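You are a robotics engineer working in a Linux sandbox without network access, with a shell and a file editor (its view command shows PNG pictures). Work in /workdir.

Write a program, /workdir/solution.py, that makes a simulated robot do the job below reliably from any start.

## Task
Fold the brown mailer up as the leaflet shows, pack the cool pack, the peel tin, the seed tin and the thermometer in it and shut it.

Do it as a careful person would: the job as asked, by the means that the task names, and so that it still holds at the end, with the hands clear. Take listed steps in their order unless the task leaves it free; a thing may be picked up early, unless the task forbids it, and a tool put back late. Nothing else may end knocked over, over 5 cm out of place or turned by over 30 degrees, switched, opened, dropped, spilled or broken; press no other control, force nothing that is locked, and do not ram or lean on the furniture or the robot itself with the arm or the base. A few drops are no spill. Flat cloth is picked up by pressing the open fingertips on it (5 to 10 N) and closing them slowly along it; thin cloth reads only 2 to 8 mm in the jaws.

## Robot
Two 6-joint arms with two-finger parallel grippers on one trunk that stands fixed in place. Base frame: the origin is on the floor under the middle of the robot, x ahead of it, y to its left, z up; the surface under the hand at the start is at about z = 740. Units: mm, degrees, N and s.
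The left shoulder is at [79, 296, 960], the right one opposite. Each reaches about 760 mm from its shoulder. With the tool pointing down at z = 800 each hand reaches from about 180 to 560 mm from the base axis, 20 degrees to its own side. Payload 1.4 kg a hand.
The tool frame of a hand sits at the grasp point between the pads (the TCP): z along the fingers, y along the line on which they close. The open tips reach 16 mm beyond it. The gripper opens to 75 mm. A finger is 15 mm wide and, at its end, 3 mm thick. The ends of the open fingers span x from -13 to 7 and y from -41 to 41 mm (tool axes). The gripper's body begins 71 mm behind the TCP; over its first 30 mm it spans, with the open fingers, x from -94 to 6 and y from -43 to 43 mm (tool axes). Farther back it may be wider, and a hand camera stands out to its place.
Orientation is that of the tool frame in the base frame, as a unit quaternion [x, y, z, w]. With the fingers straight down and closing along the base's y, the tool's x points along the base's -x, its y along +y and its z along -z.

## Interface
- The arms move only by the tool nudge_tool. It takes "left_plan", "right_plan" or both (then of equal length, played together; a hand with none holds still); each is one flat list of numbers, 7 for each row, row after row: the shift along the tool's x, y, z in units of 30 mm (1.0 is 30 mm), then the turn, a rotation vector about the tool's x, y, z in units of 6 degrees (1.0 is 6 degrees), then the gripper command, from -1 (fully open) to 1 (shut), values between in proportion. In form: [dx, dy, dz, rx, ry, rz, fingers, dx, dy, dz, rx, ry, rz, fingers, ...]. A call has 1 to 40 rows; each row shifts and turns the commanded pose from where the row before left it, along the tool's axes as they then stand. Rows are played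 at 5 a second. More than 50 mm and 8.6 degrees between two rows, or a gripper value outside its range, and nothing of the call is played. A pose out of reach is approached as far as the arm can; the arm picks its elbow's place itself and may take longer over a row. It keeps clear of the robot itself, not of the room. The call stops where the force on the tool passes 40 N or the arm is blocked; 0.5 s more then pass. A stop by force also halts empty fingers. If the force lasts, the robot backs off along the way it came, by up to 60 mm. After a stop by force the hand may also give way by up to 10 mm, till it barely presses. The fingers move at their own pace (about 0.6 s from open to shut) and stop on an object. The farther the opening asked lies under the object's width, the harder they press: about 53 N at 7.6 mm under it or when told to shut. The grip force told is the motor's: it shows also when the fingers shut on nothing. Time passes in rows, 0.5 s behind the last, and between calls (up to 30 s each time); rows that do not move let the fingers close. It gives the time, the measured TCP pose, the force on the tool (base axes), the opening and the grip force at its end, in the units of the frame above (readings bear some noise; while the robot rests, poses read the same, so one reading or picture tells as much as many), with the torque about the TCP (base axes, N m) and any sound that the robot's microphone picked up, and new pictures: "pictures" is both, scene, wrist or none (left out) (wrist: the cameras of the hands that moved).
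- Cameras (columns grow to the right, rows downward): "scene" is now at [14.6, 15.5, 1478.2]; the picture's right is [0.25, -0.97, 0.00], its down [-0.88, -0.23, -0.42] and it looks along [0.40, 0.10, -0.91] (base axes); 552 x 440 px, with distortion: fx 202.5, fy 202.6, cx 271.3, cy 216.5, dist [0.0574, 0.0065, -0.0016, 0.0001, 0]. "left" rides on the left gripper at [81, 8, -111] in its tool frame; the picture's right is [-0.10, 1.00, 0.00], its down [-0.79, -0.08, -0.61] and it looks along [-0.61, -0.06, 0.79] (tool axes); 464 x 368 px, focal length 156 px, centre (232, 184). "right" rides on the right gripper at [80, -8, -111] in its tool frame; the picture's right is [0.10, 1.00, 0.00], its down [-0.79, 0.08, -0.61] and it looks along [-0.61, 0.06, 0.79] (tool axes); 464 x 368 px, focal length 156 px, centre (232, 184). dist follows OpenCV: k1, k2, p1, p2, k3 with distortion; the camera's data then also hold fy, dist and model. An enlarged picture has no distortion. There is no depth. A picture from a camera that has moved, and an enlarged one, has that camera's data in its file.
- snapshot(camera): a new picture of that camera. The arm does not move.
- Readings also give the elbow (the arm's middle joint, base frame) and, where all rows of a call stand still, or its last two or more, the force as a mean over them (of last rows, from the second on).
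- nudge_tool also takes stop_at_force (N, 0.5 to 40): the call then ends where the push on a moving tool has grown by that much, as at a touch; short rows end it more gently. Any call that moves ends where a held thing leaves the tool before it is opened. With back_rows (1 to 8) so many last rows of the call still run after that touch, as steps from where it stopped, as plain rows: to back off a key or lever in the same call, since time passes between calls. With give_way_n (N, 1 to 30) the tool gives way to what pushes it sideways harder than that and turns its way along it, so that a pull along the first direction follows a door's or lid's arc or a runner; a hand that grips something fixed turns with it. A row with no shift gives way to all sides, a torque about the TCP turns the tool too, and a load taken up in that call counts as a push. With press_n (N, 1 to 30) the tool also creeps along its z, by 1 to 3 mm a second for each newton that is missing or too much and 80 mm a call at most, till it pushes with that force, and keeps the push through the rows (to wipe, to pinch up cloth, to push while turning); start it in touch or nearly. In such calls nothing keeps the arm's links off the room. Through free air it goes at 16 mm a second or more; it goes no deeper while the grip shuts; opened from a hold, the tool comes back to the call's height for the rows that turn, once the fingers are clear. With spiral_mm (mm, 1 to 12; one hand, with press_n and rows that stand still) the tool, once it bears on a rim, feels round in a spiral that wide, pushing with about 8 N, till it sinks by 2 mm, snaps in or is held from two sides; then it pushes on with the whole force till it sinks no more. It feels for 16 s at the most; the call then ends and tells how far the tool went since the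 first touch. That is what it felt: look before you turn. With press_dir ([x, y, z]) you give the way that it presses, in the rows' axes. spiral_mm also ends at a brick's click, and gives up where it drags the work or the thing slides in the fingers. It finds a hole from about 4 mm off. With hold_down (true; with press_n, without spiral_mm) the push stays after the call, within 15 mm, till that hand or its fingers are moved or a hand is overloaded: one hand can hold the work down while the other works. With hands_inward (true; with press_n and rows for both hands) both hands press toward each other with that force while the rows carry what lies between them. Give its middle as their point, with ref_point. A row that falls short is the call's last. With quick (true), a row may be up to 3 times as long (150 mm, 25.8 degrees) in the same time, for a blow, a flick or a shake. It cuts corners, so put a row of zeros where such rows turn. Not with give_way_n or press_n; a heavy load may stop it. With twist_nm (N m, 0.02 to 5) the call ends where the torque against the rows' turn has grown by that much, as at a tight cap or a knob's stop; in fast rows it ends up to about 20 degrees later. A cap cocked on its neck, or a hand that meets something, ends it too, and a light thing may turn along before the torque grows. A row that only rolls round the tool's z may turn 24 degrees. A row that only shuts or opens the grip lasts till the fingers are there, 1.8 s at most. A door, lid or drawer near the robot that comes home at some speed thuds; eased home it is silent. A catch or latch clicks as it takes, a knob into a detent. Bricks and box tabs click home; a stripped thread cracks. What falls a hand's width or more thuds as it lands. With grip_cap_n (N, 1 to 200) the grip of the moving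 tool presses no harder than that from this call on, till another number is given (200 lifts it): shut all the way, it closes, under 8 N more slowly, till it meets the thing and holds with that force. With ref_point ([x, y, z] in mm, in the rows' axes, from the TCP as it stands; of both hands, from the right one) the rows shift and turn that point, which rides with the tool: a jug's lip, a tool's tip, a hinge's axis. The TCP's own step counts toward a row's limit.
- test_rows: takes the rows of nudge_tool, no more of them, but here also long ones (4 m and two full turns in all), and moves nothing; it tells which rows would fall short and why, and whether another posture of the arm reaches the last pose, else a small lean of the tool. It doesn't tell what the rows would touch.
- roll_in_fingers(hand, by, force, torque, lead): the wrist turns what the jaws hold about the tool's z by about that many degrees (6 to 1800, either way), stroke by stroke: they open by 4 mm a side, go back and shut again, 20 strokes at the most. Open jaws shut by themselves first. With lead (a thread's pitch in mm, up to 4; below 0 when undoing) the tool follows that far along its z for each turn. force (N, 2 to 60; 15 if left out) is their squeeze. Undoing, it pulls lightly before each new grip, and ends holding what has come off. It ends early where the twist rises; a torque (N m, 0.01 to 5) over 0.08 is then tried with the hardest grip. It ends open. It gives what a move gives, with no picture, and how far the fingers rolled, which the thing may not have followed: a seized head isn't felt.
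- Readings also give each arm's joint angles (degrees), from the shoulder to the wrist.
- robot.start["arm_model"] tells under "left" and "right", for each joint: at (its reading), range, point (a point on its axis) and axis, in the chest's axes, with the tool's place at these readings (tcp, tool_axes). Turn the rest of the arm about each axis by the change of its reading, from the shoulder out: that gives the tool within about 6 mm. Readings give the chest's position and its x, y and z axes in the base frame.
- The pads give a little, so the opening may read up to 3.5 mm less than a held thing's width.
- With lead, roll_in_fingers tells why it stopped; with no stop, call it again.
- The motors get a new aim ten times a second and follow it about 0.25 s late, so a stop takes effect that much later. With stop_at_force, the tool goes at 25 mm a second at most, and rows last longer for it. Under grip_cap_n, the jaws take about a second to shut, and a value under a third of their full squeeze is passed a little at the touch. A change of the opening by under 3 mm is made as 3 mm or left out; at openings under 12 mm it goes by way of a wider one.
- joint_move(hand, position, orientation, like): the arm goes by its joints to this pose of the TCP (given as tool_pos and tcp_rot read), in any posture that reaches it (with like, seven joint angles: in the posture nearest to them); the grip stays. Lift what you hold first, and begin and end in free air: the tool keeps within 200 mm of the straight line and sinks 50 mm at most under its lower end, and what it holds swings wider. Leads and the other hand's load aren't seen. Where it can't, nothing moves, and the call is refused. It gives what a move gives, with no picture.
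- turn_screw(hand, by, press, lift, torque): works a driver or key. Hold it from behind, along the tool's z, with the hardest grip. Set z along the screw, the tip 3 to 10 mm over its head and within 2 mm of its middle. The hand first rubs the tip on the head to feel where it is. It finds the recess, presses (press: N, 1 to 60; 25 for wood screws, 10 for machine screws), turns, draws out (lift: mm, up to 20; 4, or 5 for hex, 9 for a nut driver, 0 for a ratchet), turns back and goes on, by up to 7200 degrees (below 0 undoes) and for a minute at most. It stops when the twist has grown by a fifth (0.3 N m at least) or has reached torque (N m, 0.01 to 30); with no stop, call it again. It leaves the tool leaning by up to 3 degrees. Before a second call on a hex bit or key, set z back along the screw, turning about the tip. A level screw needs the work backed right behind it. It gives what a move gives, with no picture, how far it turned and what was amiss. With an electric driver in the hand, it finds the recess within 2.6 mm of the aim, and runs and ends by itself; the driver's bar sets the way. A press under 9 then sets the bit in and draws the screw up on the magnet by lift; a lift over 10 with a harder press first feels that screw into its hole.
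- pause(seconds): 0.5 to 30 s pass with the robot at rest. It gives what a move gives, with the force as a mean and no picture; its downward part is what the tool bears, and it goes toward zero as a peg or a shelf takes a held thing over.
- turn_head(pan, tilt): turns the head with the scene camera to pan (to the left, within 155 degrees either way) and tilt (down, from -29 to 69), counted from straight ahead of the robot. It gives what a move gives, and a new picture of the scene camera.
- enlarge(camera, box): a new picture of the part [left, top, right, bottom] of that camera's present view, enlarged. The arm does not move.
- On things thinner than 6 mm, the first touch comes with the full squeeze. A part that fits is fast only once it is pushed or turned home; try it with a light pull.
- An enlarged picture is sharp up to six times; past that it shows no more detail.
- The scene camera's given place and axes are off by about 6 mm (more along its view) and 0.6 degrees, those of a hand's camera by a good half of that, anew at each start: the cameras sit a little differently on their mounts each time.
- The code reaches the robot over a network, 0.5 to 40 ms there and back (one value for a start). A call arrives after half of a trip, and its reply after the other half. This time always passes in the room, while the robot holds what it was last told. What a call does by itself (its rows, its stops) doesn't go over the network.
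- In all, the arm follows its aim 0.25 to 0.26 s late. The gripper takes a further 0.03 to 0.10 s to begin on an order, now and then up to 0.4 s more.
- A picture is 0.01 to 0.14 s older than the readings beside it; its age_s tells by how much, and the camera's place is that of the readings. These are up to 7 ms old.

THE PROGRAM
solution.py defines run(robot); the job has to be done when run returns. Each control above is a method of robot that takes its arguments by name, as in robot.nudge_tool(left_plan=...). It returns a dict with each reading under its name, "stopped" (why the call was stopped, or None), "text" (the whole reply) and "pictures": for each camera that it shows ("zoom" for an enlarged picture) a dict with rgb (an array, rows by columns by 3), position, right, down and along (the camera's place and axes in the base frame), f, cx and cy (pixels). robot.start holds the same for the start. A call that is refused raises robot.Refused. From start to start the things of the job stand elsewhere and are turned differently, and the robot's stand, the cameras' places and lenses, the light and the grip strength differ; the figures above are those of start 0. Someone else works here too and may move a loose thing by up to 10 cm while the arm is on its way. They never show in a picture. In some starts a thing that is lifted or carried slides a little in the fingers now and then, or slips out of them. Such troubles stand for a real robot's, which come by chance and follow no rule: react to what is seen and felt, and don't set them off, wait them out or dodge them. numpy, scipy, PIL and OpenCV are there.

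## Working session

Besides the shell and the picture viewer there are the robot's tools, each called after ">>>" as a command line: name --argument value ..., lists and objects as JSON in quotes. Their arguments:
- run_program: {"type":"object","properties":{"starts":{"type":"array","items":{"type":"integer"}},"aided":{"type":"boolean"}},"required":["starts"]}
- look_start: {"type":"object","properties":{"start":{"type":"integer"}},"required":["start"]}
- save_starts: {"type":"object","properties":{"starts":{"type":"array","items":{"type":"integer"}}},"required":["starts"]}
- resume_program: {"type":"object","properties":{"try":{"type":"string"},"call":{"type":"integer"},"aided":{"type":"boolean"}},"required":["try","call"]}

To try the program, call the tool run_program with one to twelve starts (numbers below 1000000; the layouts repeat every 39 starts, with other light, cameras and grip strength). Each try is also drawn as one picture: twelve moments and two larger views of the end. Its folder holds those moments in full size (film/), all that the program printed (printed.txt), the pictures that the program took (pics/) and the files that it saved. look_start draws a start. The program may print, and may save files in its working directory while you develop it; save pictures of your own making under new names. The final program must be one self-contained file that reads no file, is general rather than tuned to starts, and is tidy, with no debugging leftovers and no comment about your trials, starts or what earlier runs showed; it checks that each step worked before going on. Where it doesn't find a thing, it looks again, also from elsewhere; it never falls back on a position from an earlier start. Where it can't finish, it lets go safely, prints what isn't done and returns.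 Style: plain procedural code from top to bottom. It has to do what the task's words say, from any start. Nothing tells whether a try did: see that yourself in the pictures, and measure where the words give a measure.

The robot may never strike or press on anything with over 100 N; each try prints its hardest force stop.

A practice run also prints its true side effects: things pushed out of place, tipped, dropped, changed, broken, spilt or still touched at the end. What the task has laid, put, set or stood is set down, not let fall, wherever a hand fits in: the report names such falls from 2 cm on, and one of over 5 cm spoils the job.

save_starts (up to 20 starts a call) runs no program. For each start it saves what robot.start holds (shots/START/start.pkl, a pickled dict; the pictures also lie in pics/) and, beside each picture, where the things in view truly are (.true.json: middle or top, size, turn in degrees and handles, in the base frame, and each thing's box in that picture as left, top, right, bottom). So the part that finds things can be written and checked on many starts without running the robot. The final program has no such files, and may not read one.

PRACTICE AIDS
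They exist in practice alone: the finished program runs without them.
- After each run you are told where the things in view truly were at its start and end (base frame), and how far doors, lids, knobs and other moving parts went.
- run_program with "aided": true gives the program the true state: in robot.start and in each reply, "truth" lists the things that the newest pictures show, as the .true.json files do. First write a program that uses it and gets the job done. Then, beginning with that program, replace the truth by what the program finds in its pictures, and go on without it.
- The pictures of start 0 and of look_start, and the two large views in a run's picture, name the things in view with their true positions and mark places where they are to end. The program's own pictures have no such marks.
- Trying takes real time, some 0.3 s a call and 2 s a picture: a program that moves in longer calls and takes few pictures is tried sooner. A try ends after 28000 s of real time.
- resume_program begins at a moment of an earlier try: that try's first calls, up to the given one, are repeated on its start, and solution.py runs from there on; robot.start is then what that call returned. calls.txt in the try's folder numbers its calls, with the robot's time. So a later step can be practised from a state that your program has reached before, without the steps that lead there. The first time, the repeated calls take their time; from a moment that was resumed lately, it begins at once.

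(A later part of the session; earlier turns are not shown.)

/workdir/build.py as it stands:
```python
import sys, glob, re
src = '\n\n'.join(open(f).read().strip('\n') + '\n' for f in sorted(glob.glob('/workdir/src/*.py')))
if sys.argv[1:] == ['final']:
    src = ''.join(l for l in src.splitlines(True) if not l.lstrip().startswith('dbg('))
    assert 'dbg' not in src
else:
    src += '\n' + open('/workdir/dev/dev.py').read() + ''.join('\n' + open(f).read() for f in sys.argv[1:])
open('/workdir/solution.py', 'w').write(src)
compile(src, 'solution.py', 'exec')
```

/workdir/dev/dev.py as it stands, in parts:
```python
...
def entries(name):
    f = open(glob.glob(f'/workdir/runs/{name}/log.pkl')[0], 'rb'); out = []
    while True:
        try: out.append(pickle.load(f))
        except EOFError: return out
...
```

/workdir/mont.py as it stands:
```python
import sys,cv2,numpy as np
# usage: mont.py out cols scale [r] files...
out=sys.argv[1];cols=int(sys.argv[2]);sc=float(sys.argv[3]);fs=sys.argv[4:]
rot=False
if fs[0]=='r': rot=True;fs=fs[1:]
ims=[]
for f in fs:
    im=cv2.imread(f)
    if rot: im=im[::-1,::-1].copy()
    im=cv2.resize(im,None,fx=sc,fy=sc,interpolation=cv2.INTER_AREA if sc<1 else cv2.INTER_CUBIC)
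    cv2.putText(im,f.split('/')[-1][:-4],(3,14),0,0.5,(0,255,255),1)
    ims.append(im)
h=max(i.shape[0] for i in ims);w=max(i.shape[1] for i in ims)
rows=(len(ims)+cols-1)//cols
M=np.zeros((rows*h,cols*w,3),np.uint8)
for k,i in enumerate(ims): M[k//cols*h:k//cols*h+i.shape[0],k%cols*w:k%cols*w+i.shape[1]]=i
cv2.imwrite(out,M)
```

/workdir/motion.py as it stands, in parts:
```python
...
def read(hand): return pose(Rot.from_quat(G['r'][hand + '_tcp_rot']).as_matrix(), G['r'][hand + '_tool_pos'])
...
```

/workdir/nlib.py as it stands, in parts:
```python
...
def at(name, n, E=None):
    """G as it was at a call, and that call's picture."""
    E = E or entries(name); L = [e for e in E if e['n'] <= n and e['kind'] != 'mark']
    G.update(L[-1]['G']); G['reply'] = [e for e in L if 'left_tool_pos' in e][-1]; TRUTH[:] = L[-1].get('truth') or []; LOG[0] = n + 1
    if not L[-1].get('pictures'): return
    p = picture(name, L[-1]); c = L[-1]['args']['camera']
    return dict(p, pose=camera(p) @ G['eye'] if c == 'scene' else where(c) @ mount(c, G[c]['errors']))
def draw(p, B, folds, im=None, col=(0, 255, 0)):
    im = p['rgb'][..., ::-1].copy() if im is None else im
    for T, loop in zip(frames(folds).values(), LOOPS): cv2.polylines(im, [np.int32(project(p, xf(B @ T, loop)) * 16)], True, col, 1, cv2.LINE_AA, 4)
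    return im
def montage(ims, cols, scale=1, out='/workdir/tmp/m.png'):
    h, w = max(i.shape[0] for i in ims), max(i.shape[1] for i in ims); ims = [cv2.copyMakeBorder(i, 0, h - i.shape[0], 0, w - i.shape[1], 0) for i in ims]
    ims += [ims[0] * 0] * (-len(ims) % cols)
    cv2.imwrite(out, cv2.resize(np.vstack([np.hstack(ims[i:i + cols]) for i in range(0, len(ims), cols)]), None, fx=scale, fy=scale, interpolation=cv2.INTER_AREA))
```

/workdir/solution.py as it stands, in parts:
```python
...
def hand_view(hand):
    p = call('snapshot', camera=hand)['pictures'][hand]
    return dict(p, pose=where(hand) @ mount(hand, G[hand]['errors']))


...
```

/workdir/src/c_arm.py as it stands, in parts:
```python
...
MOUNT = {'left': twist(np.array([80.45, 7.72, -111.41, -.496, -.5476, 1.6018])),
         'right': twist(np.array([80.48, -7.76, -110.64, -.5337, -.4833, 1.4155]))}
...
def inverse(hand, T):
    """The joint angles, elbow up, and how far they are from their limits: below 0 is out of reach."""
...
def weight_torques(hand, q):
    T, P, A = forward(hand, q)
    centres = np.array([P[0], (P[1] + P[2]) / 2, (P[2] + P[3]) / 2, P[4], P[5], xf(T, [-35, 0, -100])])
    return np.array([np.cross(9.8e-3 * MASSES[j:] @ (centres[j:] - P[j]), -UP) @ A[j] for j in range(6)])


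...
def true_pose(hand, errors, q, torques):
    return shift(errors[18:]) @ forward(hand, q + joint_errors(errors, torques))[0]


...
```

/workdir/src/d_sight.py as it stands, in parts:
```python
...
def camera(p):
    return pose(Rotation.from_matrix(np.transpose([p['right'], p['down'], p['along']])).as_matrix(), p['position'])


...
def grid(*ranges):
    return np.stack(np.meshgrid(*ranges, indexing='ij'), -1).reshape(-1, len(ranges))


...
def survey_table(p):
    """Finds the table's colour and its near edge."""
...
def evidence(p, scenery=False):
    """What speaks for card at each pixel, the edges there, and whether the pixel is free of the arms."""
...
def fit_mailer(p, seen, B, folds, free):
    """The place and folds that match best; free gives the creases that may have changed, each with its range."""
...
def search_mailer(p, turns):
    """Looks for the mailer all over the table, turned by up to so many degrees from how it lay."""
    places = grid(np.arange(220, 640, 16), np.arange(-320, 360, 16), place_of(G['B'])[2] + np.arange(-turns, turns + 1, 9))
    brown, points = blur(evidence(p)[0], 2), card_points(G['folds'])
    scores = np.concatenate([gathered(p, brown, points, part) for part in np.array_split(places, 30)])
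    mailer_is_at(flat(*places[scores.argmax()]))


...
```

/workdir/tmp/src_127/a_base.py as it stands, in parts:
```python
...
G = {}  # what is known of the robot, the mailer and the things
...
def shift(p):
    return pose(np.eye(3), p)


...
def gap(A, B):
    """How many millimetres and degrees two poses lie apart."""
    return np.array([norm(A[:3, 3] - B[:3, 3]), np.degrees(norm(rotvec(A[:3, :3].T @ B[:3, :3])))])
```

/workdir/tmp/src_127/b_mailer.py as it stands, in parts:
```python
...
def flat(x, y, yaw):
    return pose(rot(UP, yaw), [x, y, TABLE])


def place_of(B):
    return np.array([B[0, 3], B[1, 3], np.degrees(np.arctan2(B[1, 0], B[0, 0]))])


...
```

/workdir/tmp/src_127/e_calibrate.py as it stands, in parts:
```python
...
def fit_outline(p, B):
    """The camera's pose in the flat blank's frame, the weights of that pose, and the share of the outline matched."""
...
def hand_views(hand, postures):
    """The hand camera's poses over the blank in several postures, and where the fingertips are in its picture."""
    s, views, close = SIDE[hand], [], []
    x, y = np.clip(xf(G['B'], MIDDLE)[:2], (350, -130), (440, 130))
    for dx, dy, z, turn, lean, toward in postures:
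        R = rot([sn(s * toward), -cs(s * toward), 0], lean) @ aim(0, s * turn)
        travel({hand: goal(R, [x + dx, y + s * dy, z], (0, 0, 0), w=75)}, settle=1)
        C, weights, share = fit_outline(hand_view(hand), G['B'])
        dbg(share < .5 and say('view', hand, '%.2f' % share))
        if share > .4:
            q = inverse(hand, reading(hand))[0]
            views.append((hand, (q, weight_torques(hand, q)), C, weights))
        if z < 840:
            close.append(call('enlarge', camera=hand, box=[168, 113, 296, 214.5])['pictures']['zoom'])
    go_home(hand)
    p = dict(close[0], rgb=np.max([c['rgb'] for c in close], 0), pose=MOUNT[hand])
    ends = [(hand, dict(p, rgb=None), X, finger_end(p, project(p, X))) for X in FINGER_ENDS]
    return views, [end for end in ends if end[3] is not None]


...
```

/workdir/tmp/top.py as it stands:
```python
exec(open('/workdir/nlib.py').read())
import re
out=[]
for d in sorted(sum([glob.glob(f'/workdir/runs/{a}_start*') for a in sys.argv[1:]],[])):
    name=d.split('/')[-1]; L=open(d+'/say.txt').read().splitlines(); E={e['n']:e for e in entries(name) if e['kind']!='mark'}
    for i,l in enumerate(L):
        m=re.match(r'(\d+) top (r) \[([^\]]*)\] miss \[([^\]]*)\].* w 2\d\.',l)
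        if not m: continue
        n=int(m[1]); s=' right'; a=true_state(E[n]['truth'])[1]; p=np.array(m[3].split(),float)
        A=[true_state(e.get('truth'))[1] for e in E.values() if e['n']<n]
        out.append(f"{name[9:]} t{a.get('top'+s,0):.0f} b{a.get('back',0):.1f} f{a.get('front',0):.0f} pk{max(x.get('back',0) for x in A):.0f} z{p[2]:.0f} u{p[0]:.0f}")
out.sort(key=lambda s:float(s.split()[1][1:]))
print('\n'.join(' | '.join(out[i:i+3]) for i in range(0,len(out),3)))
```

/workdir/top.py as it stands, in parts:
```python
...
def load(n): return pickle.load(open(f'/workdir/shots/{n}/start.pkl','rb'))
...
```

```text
truly, parts that move: brown mailer right lid wing turns from 90 (shut) to 0 (open) degrees: 0 at the start, -7.3 to 163.6 on the way, 95.9 at the end; brown mailer tuck flap turns from 90 (shut) to 0 (open) degrees: -0 at the start, -0 to 128 on the way, 88.4 at the end; brown mailer lid turns from 90 (shut) to 0 (open) degrees: -0 at the start, -56.3 to 91.2 on the way, 91.2 at the end; brown mailer left back ear turns from 90 (shut) to 0 (open) degrees: 0 at the start, -51.7 to 144.4 on the way, 89.5 at the end; brown mailer left inner wall turns from 90 (shut) to 0 (open) degrees: 0 at the start, -0.1 to 106.4 on the way, 86.2 at the end; brown mailer right back ear turns from 90 (shut) to 0 (open) degrees: 0 at the start, -51.7 to 139.3 on the way, 89.5 at the end; brown mailer left wall top turns from 90 (shut) to 0 (open) degrees: 0 at the start, -3.6 to 98.3 on the way, 93.1 at the end; brown mailer left lid wing turns from 90 (shut) to 0 (open) degrees: 0 at the start, 0 to 161.2 on the way, 95.5 at the end
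The mailer is folded, packed and shut.

start 273: the program ran to its end; ended at 986 s after 544 calls; force stops 0; side effects: none; picture: runs/134_start273/film.png
truly, at the start (base frame, mm): brown mailer middle [357.0, 28.0, 741.0], turned 11.0 degrees; cool pack middle [332.0, 493.0, 749.0], turned -48.0 degrees; brown mailer inside top [356.0, 32.0, 743.0], turned 11.0 degrees; peel tin middle [207.0, 375.0, 749.0], turned 32.0 degrees; seed tin middle [401.0, -173.0, 749.0], turned 23.0 degrees; thermometer middle [270.0, -282.0, 748.0], turned 95.0 degrees; brown mailer front wall middle [373.0, -55.0, 741.0], turned to 0.0 degrees (shut 90.0, open 0.0); brown mailer left front ear middle [261.0, -77.0, 741.0], turned to -0.0 degrees (shut 90.0, open 0.0); brown mailer tuck flap middle [307.0, 273.0, 741.0], turned to -0.0 degrees (shut 90.0, open 0.0); brown mailer right lid wing middle [424.0, 216.0, 741.0], turned to 0.0 degrees (shut 90.0, open 0.0); brown mailer lid middle [323.0, 194.0, 741.0], turned to -0.0 degrees (shut 90.0, open 0.0); brown mailer left outer wall middle [236.0, 4.0, 741.0], turned to -0.0 degrees (shut 90.0, open 0.0); brown mailer left wall top middle [205.0, -3.0, 741.0], turned to -0.0 degrees (shut 90.0, open 0.0); brown mailer right front ear middle [486.0, -32.0, 741.0], turned to -0.0 degrees (shut 90.0, open 0.0); brown mailer left inner wall middle [174.0, -9.0, 741.0], turned to -0.0 degrees (shut 90.0, open 0.0); brown mailer right back ear middle [452.0, 133.0, 741.0], turned to 0.0 degrees (shut 90.0, open 0.0)
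truly, at the end (base frame, mm): brown mailer middle [402.0, 10.0, 741.0], turned -87.0 degrees; brown mailer left wall top middle [397.0, 100.0, 799.0], turned to 92.8 degrees (shut 90.0, open 0.0); brown mailer left front ear middle [365.0, 98.0, 770.0], turned to 89.5 degrees (shut 90.0, open 0.0); brown mailer right wall top middle [407.0, -80.0, 799.0], turned to 91.8 degrees (shut 90.0, open 0.0); brown mailer right front ear middle [375.0, -82.0, 770.0], turned to 89.5 degrees (shut 90.0, open 0.0); brown mailer left outer wall middle [397.0, 103.0, 771.0], turned to 89.5 degrees (shut 90.0, open 0.0); brown mailer left inner wall middle [397.0, 96.0, 771.0], turned to 86.4 degrees (shut 90.0, open 0.0); brown mailer right outer wall middle [407.0, -84.0, 771.0], turned to 89.5 degrees (shut 90.0, open 0.0); brown mailer left lid wing middle [398.0, 89.0, 776.0], turned to 95.8 degrees (shut 90.0, open 0.0); brown mailer right inner wall middle [406.0, -77.0, 771.0], turned to 87.5 degrees (shut 90.0, open 0.0); brown mailer right lid wing middle [406.0, -70.0, 776.0], turned to 94.9 degrees (shut 90.0, open 0.0); brown mailer front wall middle [345.0, 7.0, 770.0], turned to 89.1 degrees (shut 90.0, open 0.0); brown mailer tuck flap middle [348.0, 7.0, 769.0], turned to 88.4 degrees (shut 90.0, open 0.0); brown mailer lid middle [402.0, 10.0, 797.0], turned to 91.1 degrees (shut 90.0, open 0.0); brown mailer back wall middle [458.0, 13.0, 771.0], turned to 91.3 degrees (shut 90.0, open 0.0); leaflet middle [710.0, 171.0, 873.0], turned -83.0 degrees
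truly, parts that move: brown mailer front wall turns from 90 (shut) to 0 (open) degrees: 0 at the start, 0 to 154.1 on the way, 89.1 at the end; brown mailer left front ear turns from 90 (shut) to 0 (open) degrees: -0 at the start, -56.2 to 149 on the way, 89.5 at the end; brown mailer tuck flap turns from 90 (shut) to 0 (open) degrees: -0 at the start, -0 to 128.4 on the way, 88.4 at the end; brown mailer right lid wing turns from 90 (shut) to 0 (open) degrees: 0 at the start, -7.7 to 164.4 on the way, 94.9 at the end; brown mailer lid turns from 90 (shut) to 0 (open) degrees: -0 at the start, -61.8 to 91.1 on the way, 91.1 at the end; brown mailer left outer wall turns from 90 (shut) to 0 (open) degrees: -0 at the start, -0.2 to 90.5 on the way, 89.5 at the end; brown mailer left wall top turns from 90 (shut) to 0 (open) degrees: -0 at the start, -0.1 to 99.4 on the way, 92.8 at the end; brown mailer right front ear turns from 90 (shut) to 0 (open) degrees: -0 at the start, -56.2 to 146.2 on the way, 89.5 at the end
The mailer is folded, packed and shut.
```

```bash
cd /workdir; P=runs/134_start269/pics; ls $P | grep png | head -40 | tr '\n' ' '; python3 mont.py tmp/m.png 4 0.7 $(ls $P/*.png | sed -n 4,19p); sed -n 1,45p runs/134_start269/calls.txt | tr '\n' ';'
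```

```text
000_left.png 000_right.png 000_scene.png 004_scene.png 005_zoom.png 006_zoom.png 009_left.png 011_left.png 012_zoom.png 015_left.png 016_zoom.png 018_left.png 023_right.png 026_right.png 027_zoom.png 029_right.png 030_zoom.png 033_right.png 036_zoom.png 041_zoom.png 043_left.png 046_left.png 047_zoom.png 049_left.png 050_zoom.png 053_left.png 058_right.png 060_right.png 061_zoom.png 064_right.png 065_zoom.png 067_right.png 071_zoom.png 075_zoom.png 078_left.png 080_left.png 081_zoom.png 084_left.png 085_zoom.png 087_left.png 1 2.2 s nudge_tool;2 3.0 s joint_move;3 3.7 s joint_move;4 4.7 s turn_head;5 4.8 s enlarge;6 8.2 s enlarge;7 13.5 s nudge_tool;8 13.5 s snapshot;9 16.2 s nudge_tool;10 16.2 s snapshot;11 16.2 s enlarge;12 19.8 s nudge_tool;13 19.9 s snapshot;14 19.9 s enlarge;15 22.5 s nudge_tool;16 22.5 s snapshot;17 25.7 s nudge_tool;18 26.4 s joint_move;19 28.8 s nudge_tool;20 28.9 s snapshot;21 31.5 s nudge_tool;22 31.5 s snapshot;23 31.5 s enlarge;24 35.1 s nudge_tool;25 35.1 s snapshot;26 35.2 s enlarge;27 37.8 s nudge_tool;28 37.8 s snapshot;29 40.0 s nudge_tool;30 40.7 s joint_move;31 40.7 s enlarge;32 42.3 s nudge_tool;33 43.0 s joint_move;34 43.7 s joint_move;35 43.7 s enlarge;36 47.4 s nudge_tool;37 47.4 s snapshot;38 50.1 s nudge_tool;39 50.1 s snapshot;40 50.1 s enlarge;41 53.7 s nudge_tool;42 53.7 s snapshot;43 53.8 s enlarge;44 56.3 s nudge_tool;45 56.4 s snapshot;
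```

View /workdir/tmp/m.png

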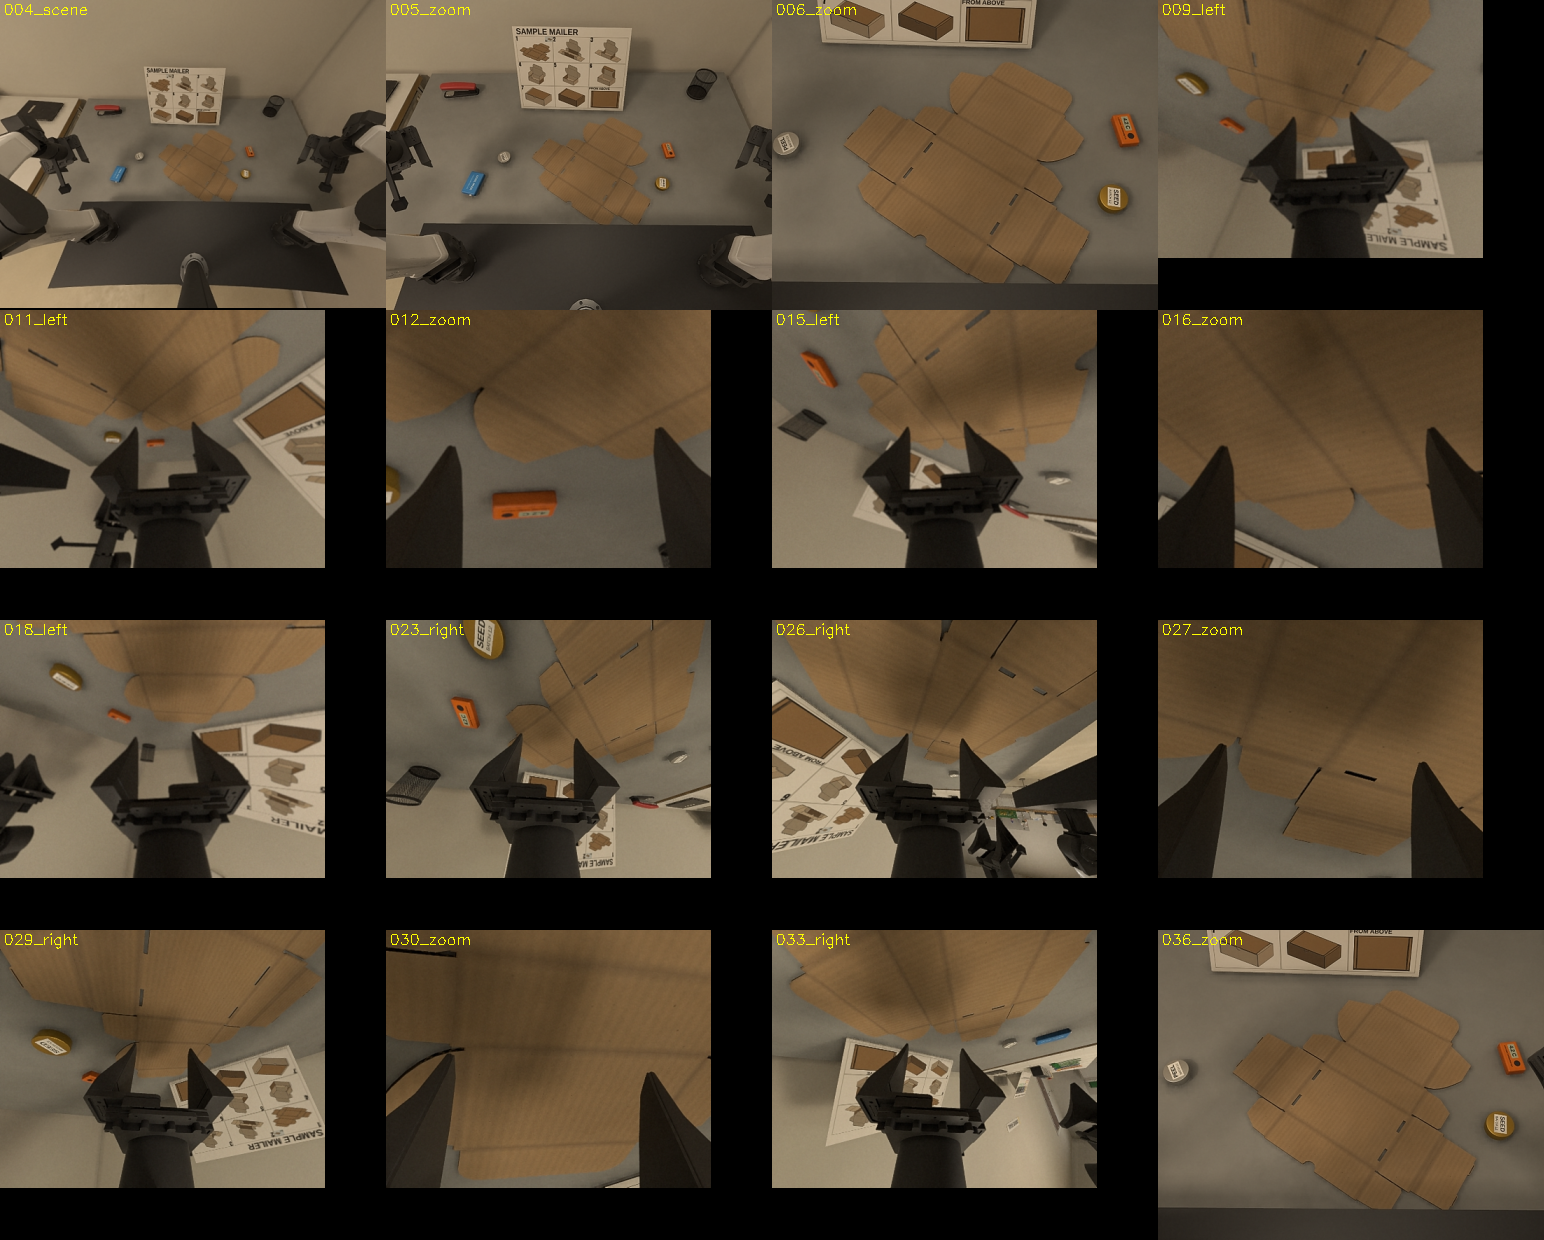

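```bash
cd /workdir; cat > tmp/r269.py <<'E'
exec(open('/workdir/nlib.py').read())
import json,sys
name='130_start211'; E=entries(name)
at(name,2,E); G.update([e for e in E if e['kind']=='mark'][0]['G'])
G.update(eye=np.eye(4),B=flat(400,0,0),folds={}); G.pop('scenery',None)
R=sys.argv[1]
def pic(f):
    j=json.load(open(f[:-4]+'.json')); j['rgb']=cv2.imread(f)[...,::-1].copy()
    return dict(j,pose=camera(j))
F=sorted(glob.glob(f'runs/{R}/pics/*.png'))
Z=[f for f in F if 'zoom' in f]
p=pic(Z[0]); survey_table(p); print('edge',G['edge'],G['grey'].tolist()); search_mailer(p,180); print(place_of(G['B']))
p=pic(Z[1]); B,_=fit_mailer(p,evidence(p),G['B'],{},{}); G['B']=B; print(place_of(B))
ims=[]
for f in [f for f in F if ('left' in f or 'right' in f) and '000' not in f][:8]:
    p=pic(f); C,w,share=fit_outline(p,B); print(f[-14:],'%.2f'%share, gap(B@C,p['pose']))
    im=draw(p,B,{},col=(0,0,255)); ims.append(draw(dict(p,pose=B@C),B,{},im))
montage(ims,4,.9)
E
python3 tmp/r269.py 134_start269
```

```text
edge 204 [4.561521530151367, 0.2810852527618408, 0.03830766677856445]
[ 348.  -32. -126.]
[ 340.4  -30.9 -124.3]
s/009_left.png 0.86 [34.4  4.3]
s/011_left.png 0.90 [30.9  4.4]
s/015_left.png 0.26 [24.9  4.3]
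s/018_left.png 0.96 [34.9  4.3]
/023_right.png 0.86 [27.  4.]
/026_right.png 0.88 [32.2  3.6]
/029_right.png 0.85 [27.9  4. ]
/033_right.png 0.96 [31.1  3.8]
```

View /workdir/tmp/m.png

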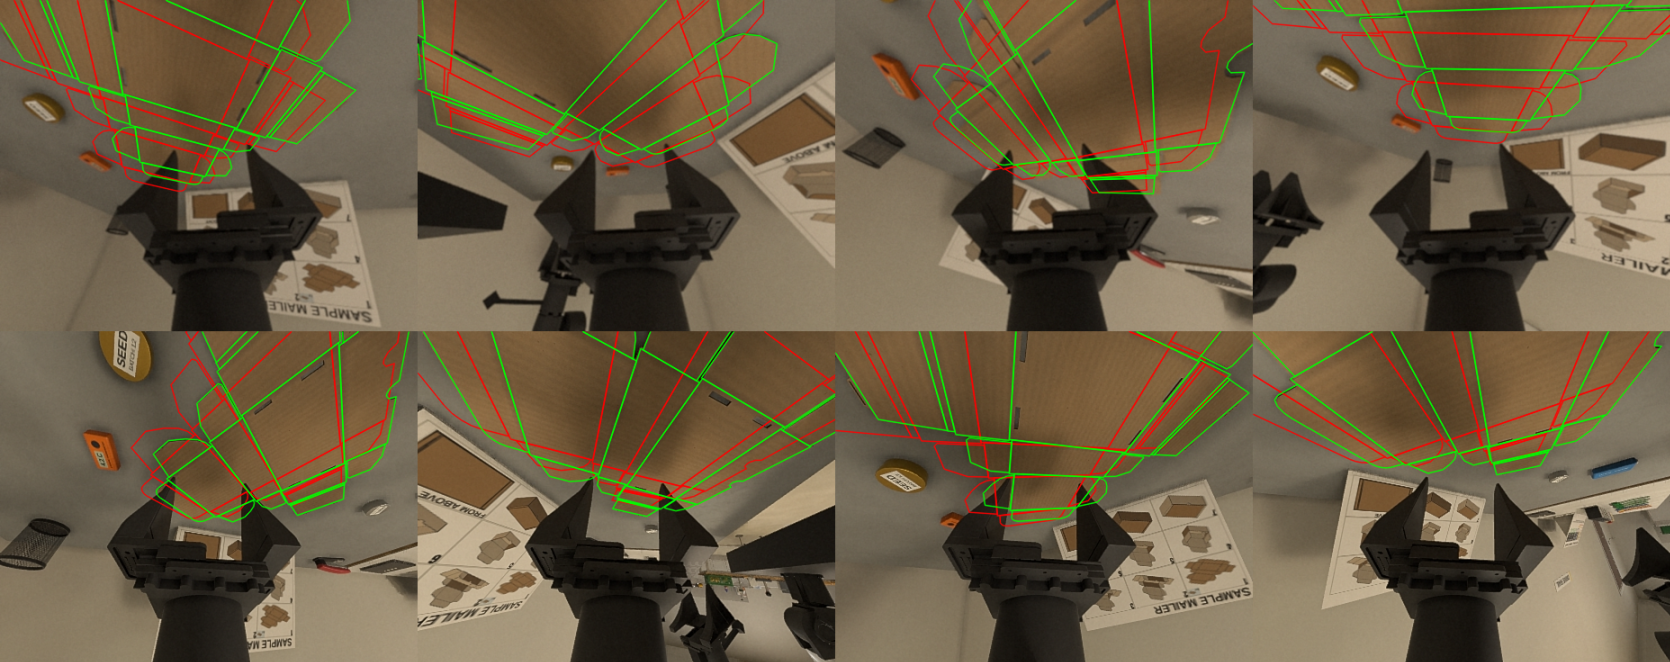

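```bash
cd /workdir; sed -n 1,99p src/c_arm.py
```

```text
# ---------------------------------------------------------------- the arms

SIDE = {'left': 1, 'right': -1}
OTHER = {'left': 'right', 'right': 'left'}
TIP = np.array([0, 0, 16.0])
LIMITS = np.array([[-148, 173], [-88, 118], [2, 175], [-88, 88], [2, 178], [-118, 118]])
STIFFNESS = np.array([200, 330, 250, 27, 30, 10]) * np.pi / 180  # N m per degree
PLAY = np.array([.12, .3, .12, .55, .6, .55])  # degrees by which friction makes a joint trail
SAG = np.array([0, .02, .13, .55, .7, 1.0])  # degrees per N m of weight that the readings do not show
MASSES = np.array([0, 1.4, 1.0, .45, .4, .7])
MOUNT = {'left': twist(np.array([80.45, 7.72, -111.41, -.496, -.5476, 1.6018])),
         'right': twist(np.array([80.48, -7.76, -110.64, -.5337, -.4833, 1.4155]))}
HAND_CORNERS = np.array([(x, s * y, z) for s in (-1, 1) for x, y, z in (
    (6, 40, 16), (-92, 56, -56), (-94, 56, -101), (97, 20, -96), (97, 20, -130), (-80, 50, -200), (-8, 50, -200))])


def forward(hand, q):
    """The tool's pose, and a point and the direction of each joint's axis."""
    s = SIDE[hand]
    points = np.array([[60, 300 * s, 919], [80, 300 * s, 960], [80, 300 * s, 1224],
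                       [20, 300 * s, 1469], [-19.5, 300 * s, 1543], [20, 300 * s, 1543]])
    joints = np.array([[0, 0, -s], [0, 1, 0], [0, 1, 0], [0, 1, 0], [-s, 0, 0], [0, 1, 0]])
    T, P, A = np.eye(4), [], []
    for point, joint, angle in zip(points, joints, q):
        P.append(xf(T, point))
        A.append(T[:3, :3] @ joint)
        R = rot(joint, angle)
        T = T @ pose(R, point - R @ point)
    return T @ pose([[1, 0, 0], [0, 0, -s], [0, s, 0]], [64, 133.7 * s, 1543]), np.array(P), np.array(A)


def inverse(hand, T):
    """The joint angles, elbow up, and how far they are from their limits: below 0 is out of reach."""
    s, x, z = SIDE[hand], T[:3, 0], T[:3, 2]
    wrist = T[:3, 3] - 166.3 * z - 44 * x - [60, 300 * s, 960]
    q1 = azimuth(wrist)
    out, across = np.array([cs(q1), sn(q1), 0]), np.array([-sn(q1), cs(q1), 0])
    pitch = azimuth([z[2], z @ out]) % 360
    r, h = wrist @ out - 20 - 74 * sn(pitch), wrist[2] - 74 * cs(pitch)
    upper, fore = 264, np.hypot(245, 60)
    bend = np.degrees(np.arccos(np.clip((r * r + h * h - upper ** 2 - fore ** 2) / (2 * upper * fore), -1, 1)))
    q2 = azimuth([h, r]) - azimuth([upper + fore * cs(bend), fore * sn(bend)])
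    q3 = bend + azimuth([245, 60])
    q5 = np.degrees(np.arccos(np.clip(-s * (z @ across), -1, 1)))
    axis5 = out * cs(pitch) - UP * sn(pitch)
    q = np.array([-s * q1, q2, q3, pitch - q2 - q3, q5, azimuth([axis5 @ x, -s * (np.cross(axis5, x) @ z)])])
    return q, min((q - LIMITS[:, 0]).min(), (LIMITS[:, 1] - q).min(), (upper + fore - 12 - np.hypot(r, h)) / 2)


def room(hand, T):
    """How far a pose is from the arm's limits, the robot's stand and the upper arm; below 0 it cannot be taken."""
    (q, spare), P = inverse(hand, T), xf(T, HAND_CORNERS)
    x, y, z = ((P - [60, 300 * SIDE[hand], 960]) @ rot(UP, -SIDE[hand] * q[0]) - [20, 0, 0]).T
    upper_arm = np.hypot(x * cs(q[1]) - z.clip(-15) * sn(q[1]), y) - 55
    return min(spare, np.maximum(P[:, 0] - 167, P[:, 2] - 885).min() / 2, upper_arm.min() / 2)


def weight_torques(hand, q):
    T, P, A = forward(hand, q)
    centres = np.array([P[0], (P[1] + P[2]) / 2, (P[2] + P[3]) / 2, P[4], P[5], xf(T, [-35, 0, -100])])
    return np.array([np.cross(9.8e-3 * MASSES[j:] @ (centres[j:] - P[j]), -UP) @ A[j] for j in range(6)])


def joint_errors(errors, torques):
    """An arm's errors: six joint offsets, six of its camera's mount, six additions to the sag, three of its shoulder."""
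    return errors[:6] + (SAG + errors[12:18]) * torques


def true_pose(hand, errors, q, torques):
    return shift(errors[18:]) @ forward(hand, q + joint_errors(errors, torques))[0]


def mount(hand, errors):
    return MOUNT[hand] @ twist(np.r_[errors[6:9], np.radians(errors[9:12])])


def reading(hand):
    return pose(Rotation.from_quat(G['reply'][hand + '_tcp_rot']).as_matrix(), G['reply'][hand + '_tool_pos'])


def joints_for(hand, T):
    """The joint readings at which the hand truly has that pose."""
    errors = G[hand]['errors']
    q = inverse(hand, shift(-errors[18:]) @ T)[0]
    return q - joint_errors(errors, weight_torques(hand, q))


def where(hand):
    """The hand's true pose."""
    q = inverse(hand, reading(hand))[0]
    return true_pose(hand, G[hand]['errors'], q, weight_torques(hand, q))


def width(hand):
    return G['reply'][hand + '_grip_width']
```

```bash
cd /workdir; python3 - <<'E'
s=open('tmp/r269.py').read()
s=s.replace("""    p=pic(f); C,w""","""    p=pic(f); h='left' if 'left' in f else 'right'; T=p['pose']@inv(MOUNT[h]); q=inverse(h,T)[0]; p['pose']=true_pose(h,np.zeros(21),q,weight_torques(h,q))@MOUNT[h]
    C,w""")
open('tmp/r269b.py','w').write(s)
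E
python3 tmp/r269b.py 134_start269; python3 -c "
import json
for k in ('004_scene','005_zoom','006_zoom','036_zoom','041_zoom','071_zoom'): print(json.load(open('/workdir/runs/134_start269/pics/'+k+'.json')))"
```

```text
edge 204 [4.561521530151367, 0.2810852527618408, 0.03830766677856445]
[ 348.  -32. -126.]
[ 340.4  -30.9 -124.3]
s/009_left.png 0.38 [30.8  9.2]
s/011_left.png 0.22 [33.5  9.3]
s/015_left.png 0.16 [17.8  7.3]
s/018_left.png 0.37 [21.1  7. ]
/023_right.png 0.86 [25.3  3.8]
/026_right.png 0.88 [30.2  3.5]
/029_right.png 0.85 [23.9  3.6]
/033_right.png 0.96 [27.6  3.5]
{'position': [23.5, 0.1, 1484.4], 'right': [0.0017, -1.0, 0.0], 'down': [-0.8667, -0.0015, -0.4989], 'along': [0.4989, 0.0009, -0.8667], 'f': 218.5, 'cx': 271.3, 'cy': 216.5, 'fy': 218.7, 'dist': [0.0574, 0.0065, -0.0016, 0.0001, 0], 'model': 'radial', 'age_s': 0.026}
{'position': [23.5, 0.1, 1484.4], 'right': [0.0017, -1.0, 0.0], 'down': [-0.8667, -0.0015, -0.4989], 'along': [0.4989, 0.0008, -0.8667], 'f': 327.4, 'cx': 276.4, 'cy': 214.6, 'age_s': 0.046}
{'position': [23.5, 0.1, 1484.4], 'right': [0.0017, -1.0, 0.0], 'down': [-0.8667, -0.0014, -0.4989], 'along': [0.4989, 0.0008, -0.8667], 'f': 676.6, 'cx': 242.8, 'cy': 185.4, 'age_s': 0.048}
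{'position': [23.5, 0.1, 1484.4], 'right': [0.0016, -1.0, 0.0], 'down': [-0.8667, -0.0014, -0.4989], 'along': [0.4989, 0.0008, -0.8667], 'f': 669.6, 'cx': 246.0, 'cy': 181.9, 'age_s': 0.037}
{'position': [23.5, 0.1, 1484.4], 'right': [0.0017, -1.0, 0.0], 'down': [-0.8667, -0.0014, -0.4989], 'along': [0.4989, 0.0008, -0.8667], 'f': 669.3, 'cx': 246.1, 'cy': 182.1, 'age_s': 0.04}
{'position': [23.5, 0.1, 1484.4], 'right': [0.0016, -1.0, 0.0], 'down': [-0.8667, -0.0014, -0.4989], 'along': [0.4989, 0.0008, -0.8667], 'f': 669.3, 'cx': 246.4, 'cy': 181.5, 'age_s': 0.027}
```

View /workdir/tmp/m.png

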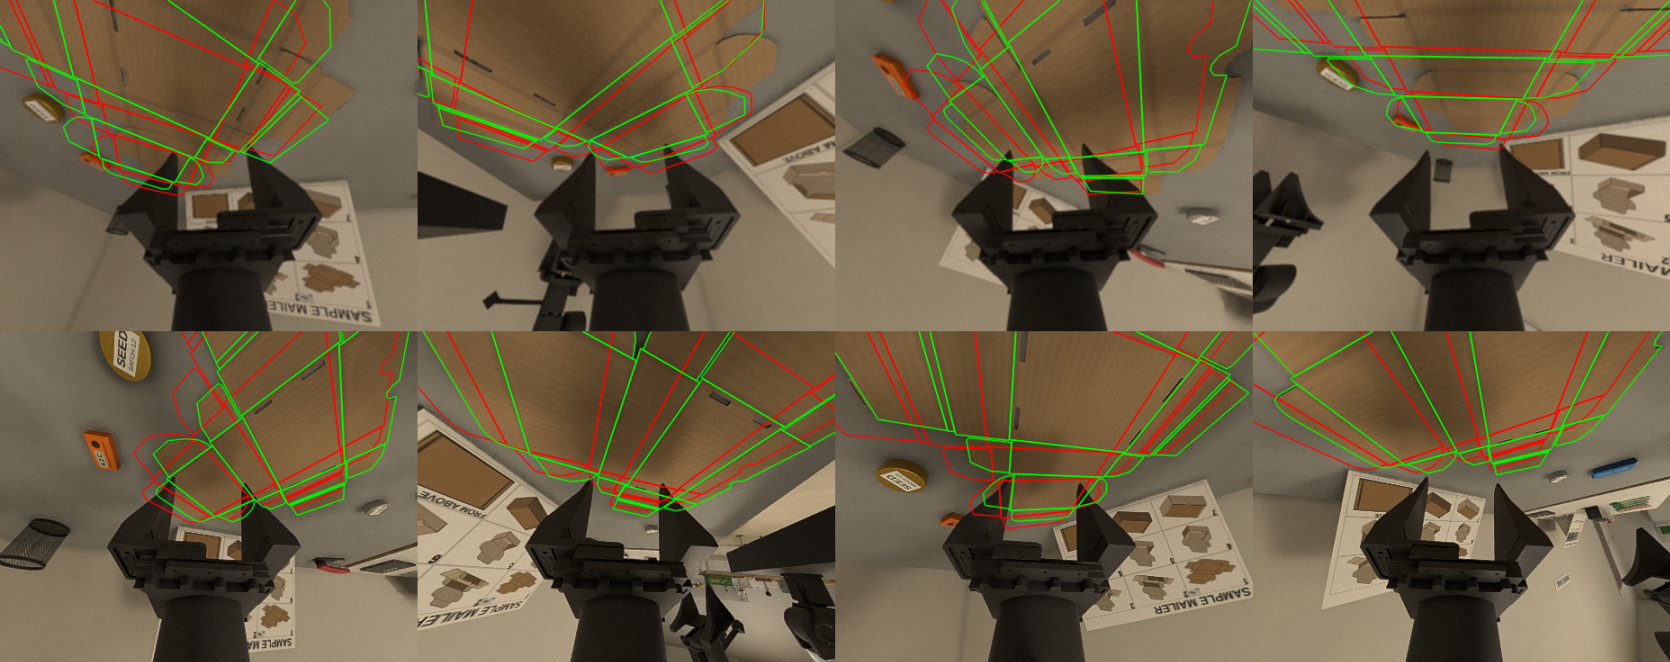

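```bash
cd /workdir; cat > tmp/ms.py <<'E'
exec(open('/workdir/nlib.py').read())
import json,sys
from multiprocessing import Pool
name='130_start211'; E=entries(name)
at(name,2,E); G0=dict([e for e in E if e['kind']=='mark'][0]['G'])
def pic(f):
    j=json.load(open(f[:-4]+'.json')); j['rgb']=cv2.imread(f)[...,::-1].copy()
    return dict(j,pose=camera(j))
def one(R):
    G.update(G0); G.update(eye=np.eye(4),B=flat(400,0,0),folds={}); G.pop('scenery',None)
    F=sorted(glob.glob(f'{R}/pics/*.png')); Z=[f for f in F if 'zoom' in f]
    p=pic(Z[0]); survey_table(p); search_mailer(p,180)
    p=pic(Z[1]); B,_=fit_mailer(p,evidence(p),G['B'],{},{}); G['B']=B
    out=[]
    for f in [f for f in F if ('left' in f or 'right' in f) and '000' not in f][:8]:
        p=pic(f); h='left' if 'left' in f else 'right'; T=p['pose']@inv(MOUNT[h]); q=inverse(h,T)[0]; p['pose']=true_pose(h,np.zeros(21),q,weight_torques(h,q))@MOUNT[h]
        t=time.time(); fits=[fit_outline(p,shift(d)@B) for d in grid((0,-22,22),(0,-22,22),[0])]; t=time.time()-t
        best=max(fits,key=lambda f:f[2]); same=[gap(f[0],best[0])[0]<2 for f in fits]
        out.append((fits[0][2],best[2],sum(same),max([f[2] for f,s in zip(fits,same) if gap(f[0],best[0])[0]>5]+[0]),t))
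    o=np.array(out)
    return R[5:]+' first '+' '.join('%.2f'%x for x in o[:,0])+' | best '+' '.join('%.2f'%x for x in o[:,1])+' | n '+''.join('%d'%x for x in o[:,2])+' | wrong max %.2f t %.2f'%(o[:,3].max(),o[:,4].mean())
Rs=sorted(glob.glob('runs/134_*')+glob.glob('runs/133_*')+glob.glob('runs/128_*')+glob.glob('runs/129_*'))
with Pool(2) as P:
    for l in P.imap(one,Rs): print(l)
E
time OMP_NUM_THREADS=1 python3 tmp/ms.py
```

```text
128_start200 first 0.84 0.89 0.80 0.96 0.85 0.94 0.77 0.99 | best 0.84 0.89 0.80 0.96 0.86 0.94 0.77 0.99 | n 88888987 | wrong max 0.62 t 0.44
128_start201 first 0.85 0.89 0.75 0.99 0.85 0.92 0.78 0.97 | best 0.85 0.89 0.75 0.99 0.85 0.92 0.78 0.97 | n 88879978 | wrong max 0.43 t 0.53
128_start202 first 0.79 0.90 0.70 0.95 0.82 0.91 0.72 0.98 | best 0.79 0.90 0.70 0.96 0.82 0.91 0.72 0.98 | n 99998968 | wrong max 0.66 t 0.55
128_start203 first 0.83 0.95 0.83 0.90 0.89 0.88 0.85 0.99 | best 0.83 0.95 0.83 0.90 0.89 0.88 0.85 0.99 | n 68679789 | wrong max 0.73 t 0.56
128_start231 first 0.89 0.96 0.88 0.98 0.84 0.88 0.90 0.90 | best 0.89 0.96 0.88 0.98 0.85 0.88 0.90 0.90 | n 88899989 | wrong max 0.38 t 0.56
128_start232 first 0.83 0.86 0.77 0.97 0.80 0.83 0.84 0.95 | best 0.83 0.87 0.79 0.97 0.80 0.83 0.84 0.95 | n 99999999 | wrong max 0.00 t 0.56
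128_start233 first 0.78 0.90 0.81 0.92 0.86 0.90 0.77 1.00 | best 0.78 0.90 0.81 0.92 0.86 0.90 0.77 1.00 | n 97589999 | wrong max 0.36 t 0.55
128_start234 first 0.87 0.84 0.83 0.99 0.89 0.84 0.80 0.98 | best 0.87 0.84 0.83 0.99 0.89 0.84 0.80 0.98 | n 87878868 | wrong max 0.42 t 0.55
128_start235 first 0.87 0.91 0.80 0.99 0.86 0.79 0.77 0.93 | best 0.87 0.92 0.80 0.99 0.86 0.79 0.77 0.93 | n 99898877 | wrong max 0.40 t 0.50
128_start236 first 0.83 0.83 0.85 0.92 0.79 0.85 0.84 0.95 | best 0.83 0.83 0.85 0.92 0.79 0.86 0.84 0.95 | n 99978988 | wrong max 0.54 t 0.60
128_start237 first 0.82 0.83 0.78 0.93 0.88 0.89 0.78 1.00 | best 0.82 0.83 0.78 0.95 0.88 0.89 0.78 1.00 | n 66689799 | wrong max 0.41 t 0.50
128_start238 first 0.83 0.84 0.79 0.88 0.82 0.84 0.80 0.89 | best 0.83 0.86 0.79 0.88 0.82 0.84 0.80 0.92 | n 88889999 | wrong max 0.43 t 0.59
129_start204 first 0.83 0.86 0.78 0.97 0.88 0.90 0.78 1.00 | best 0.83 0.86 0.78 0.97 0.88 0.90 0.78 1.00 | n 89889689 | wrong max 0.53 t 0.59
129_start206 first 0.85 0.86 0.75 0.98 0.83 0.90 0.83 0.96 | best 0.86 0.86 0.75 0.99 0.83 0.90 0.83 0.96 | n 88798686 | wrong max 0.55 t 0.47
129_start207 first 0.80 0.89 0.80 0.94 0.85 0.84 0.82 0.88 | best 0.81 0.89 0.80 0.94 0.85 0.85 0.82 0.88 | n 89969989 | wrong max 0.40 t 0.45
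129_start208 first 0.77 0.96 0.82 0.92 0.81 0.84 0.81 0.92 | best 0.78 0.96 0.82 0.92 0.81 0.85 0.81 0.92 | n 78678887 | wrong max 0.38 t 0.48
129_start209 first 0.84 0.92 0.83 0.99 0.90 0.90 0.84 0.94 | best 0.84 0.92 0.83 0.99 0.90 0.90 0.84 0.94 | n 99999988 | wrong max 0.43 t 0.38
129_start210 first 0.84 0.86 0.81 1.00 0.77 0.89 0.79 0.90 | best 0.84 0.87 0.81 1.00 0.77 0.89 0.79 0.91 | n 99897896 | wrong max 0.40 t 0.38
129_start211 first 0.86 0.83 0.77 0.99 0.77 0.88 0.87 0.93 | best 0.86 0.83 0.77 0.99 0.78 0.88 0.87 0.93 | n 97999998 | wrong max 0.51 t 0.38
129_start212 first 0.84 0.92 0.74 1.00 0.82 0.84 0.80 0.94 | best 0.85 0.92 0.74 1.00 0.82 0.84 0.80 0.94 | n 89899999 | wrong max 0.44 t 0.52
129_start213 first 0.84 0.87 0.79 0.92 0.86 0.91 0.78 0.98 | best 0.84 0.87 0.79 0.93 0.89 0.91 0.78 0.98 | n 87899988 | wrong max 0.42 t 0.45
129_start214 first 0.79 0.87 0.81 0.95 0.85 0.82 0.86 0.92 | best 0.79 0.87 0.81 0.95 0.85 0.82 0.86 0.92 | n 99988887 | wrong max 0.54 t 0.47
129_start215 first 0.86 0.80 0.77 0.94 0.89 0.86 0.78 0.99 | best 0.86 0.80 0.77 0.95 0.89 0.86 0.78 0.99 | n 89898898 | wrong max 0.30 t 0.50
129_start217 first 0.78 0.84 0.76 0.89 0.73 0.84 0.79 0.91 | best 0.78 0.86 0.76 0.89 0.73 0.84 0.79 0.91 | n 79788885 | wrong max 0.43 t 0.40
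133_start246 first 0.84 0.90 0.82 0.92 0.85 0.86 0.84 0.89 | best 0.84 0.90 0.83 0.92 0.85 0.86 0.84 0.89 | n 69887688 | wrong max 0.53 t 0.56
133_start250 first 0.85 0.86 0.78 0.98 0.83 0.88 0.89 0.95 | best 0.85 0.87 0.78 0.98 0.85 0.88 0.89 0.95 | n 97989999 | wrong max 0.56 t 0.59
133_start255 first 0.85 0.86 0.83 0.88 0.84 0.84 0.80 0.98 | best 0.85 0.86 0.83 0.88 0.84 0.84 0.80 0.98 | n 97999999 | wrong max 0.53 t 0.52
133_start257 first 0.81 0.83 0.76 0.94 0.89 0.94 0.79 1.00 | best 0.81 0.83 0.76 0.94 0.89 0.94 0.79 1.00 | n 87689889 | wrong max 0.44 t 0.42
133_start258 first 0.82 0.92 0.73 0.97 0.83 0.77 0.80 0.93 | best 0.82 0.92 0.73 0.97 0.83 0.77 0.80 0.93 | n 78688778 | wrong max 0.42 t 0.41
133_start259 first 0.81 0.88 0.84 0.95 0.85 0.92 0.85 0.98 | best 0.81 0.88 0.84 0.95 0.85 0.92 0.85 0.98 | n 99998866 | wrong max 0.28 t 0.37
133_start260 first 0.92 0.96 0.86 0.99 0.82 0.87 0.80 0.98 | best 0.92 0.96 0.86 0.99 0.82 0.88 0.80 0.98 | n 77659999 | wrong max 0.50 t 0.49
133_start261 first 0.90 0.91 0.75 0.99 0.81 0.89 0.79 0.96 | best 0.90 0.91 0.76 0.99 0.82 0.89 0.79 0.96 | n 89998878 | wrong max 0.35 t 0.56
133_start262 first 0.82 0.87 0.80 0.94 0.76 0.86 0.82 0.96 | best 0.82 0.87 0.80 0.94 0.76 0.86 0.82 0.96 | n 97978798 | wrong max 0.41 t 0.54
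133_start263 first 0.84 0.83 0.79 0.95 0.84 0.78 0.85 0.91 | best 0.84 0.83 0.79 0.95 0.84 0.78 0.85 0.91 | n 99899999 | wrong max 0.35 t 0.55
133_start264 first 0.83 0.85 0.78 1.00 0.81 0.85 0.75 0.93 | best 0.83 0.85 0.78 1.00 0.81 0.85 0.75 0.94 | n 96899899 | wrong max 0.51 t 0.45
133_start265 first 0.82 0.82 0.76 0.97 0.86 0.84 0.78 0.96 | best 0.82 0.82 0.76 0.97 0.86 0.84 0.78 0.96 | n 88989789 | wrong max 0.37 t 0.47
134_start263 first 0.83 0.82 0.79 0.95 0.83 0.79 0.84 0.92 | best 0.83 0.82 0.79 0.95 0.83 0.79 0.84 0.92 | n 99899999 | wrong max 0.27 t 0.56
134_start266 first 0.76 0.88 0.81 0.93 0.84 0.85 0.79 0.91 | best 0.76 0.88 0.81 0.93 0.84 0.85 0.79 0.91 | n 89989899 | wrong max 0.46 t 0.56
134_start267 first 0.89 0.91 0.80 1.00 0.87 0.92 0.80 0.98 | best 0.89 0.91 0.80 1.00 0.88 0.92 0.80 0.99 | n 99896878 | wrong max 0.33 t 0.50
134_start268 first 0.88 0.89 0.81 0.97 0.78 0.89 0.78 0.98 | best 0.88 0.89 0.81 0.97 0.78 0.89 0.78 0.98 | n 86586768 | wrong max 0.44 t 0.47
134_start269 first 0.38 0.22 0.16 0.37 0.86 0.88 0.85 0.96 | best 0.86 0.90 0.82 0.96 0.86 0.89 0.85 0.96 | n 32429768 | wrong max 0.47 t 0.57
134_start270 first 0.88 0.94 0.89 0.98 0.85 0.87 0.90 0.89 | best 0.88 0.94 0.89 0.98 0.85 0.87 0.90 0.90 | n 66657868 | wrong max 0.77 t 0.48
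134_start271 first 0.83 0.86 0.78 0.97 0.78 0.81 0.82 0.94 | best 0.83 0.86 0.78 0.97 0.78 0.81 0.82 0.94 | n 96998999 | wrong max 0.34 t 0.37
134_start272 first 0.79 0.88 0.80 0.91 0.88 0.89 0.77 1.00 | best 0.79 0.88 0.80 0.91 0.88 0.90 0.77 1.00 | n 92989999 | wrong max 0.34 t 0.46
134_start273 first 0.87 0.86 0.81 0.98 0.88 0.84 0.80 0.98 | best 0.87 0.86 0.82 0.98 0.88 0.85 0.80 0.98 | n 87878888 | wrong max 0.40 t 0.54
134_start283 first 0.80 0.86 0.79 0.88 0.83 0.86 0.81 0.89 | best 0.80 0.86 0.79 0.88 0.83 0.86 0.81 0.89 | n 88999998 | wrong max 0.53 t 0.52
134_start295 first 0.76 0.80 0.75 0.89 0.77 0.86 0.80 0.92 | best 0.77 0.80 0.75 0.89 0.77 0.86 0.80 0.92 | n 89999999 | wrong max 0.18 t 0.53
134_start302 first 0.84 0.85 0.81 0.96 0.86 0.87 0.87 0.92 | best 0.84 0.85 0.81 0.96 0.87 0.87 0.87 0.93 | n 98887786 | wrong max 0.73 t 0.46
real	3m57.651s
user	6m51.683s
sys	0m51.649s
```

```bash
cd /workdir; python3 - <<'E'
s=open('src/e_calibrate.py').read()
s=s.replace("""        C, weights, share = fit_outline(hand_view(hand), G['B'])
""","""        p, guesses = hand_view(hand), grid((0, -22, 22), (0, -22, 22), [0])
        C, weights, share = max((fit_outline(p, shift(off) @ G['B']) for off in guesses), key=lambda fit: fit[2])
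""")
open('src/e_calibrate.py','w').write(s)
E
python3 build.py final; cp solution.py tmp/final_4.py; diff tmp/final_3.py tmp/final_4.py
```

```text
775c775,776
<         C, weights, share = fit_outline(hand_view(hand), G['B'])
---
>         p, guesses = hand_view(hand), grid((0, -22, 22), (0, -22, 22), [0])
>         C, weights, share = max((fit_outline(p, shift(off) @ G['B']) for off in guesses), key=lambda fit: fit[2])
```

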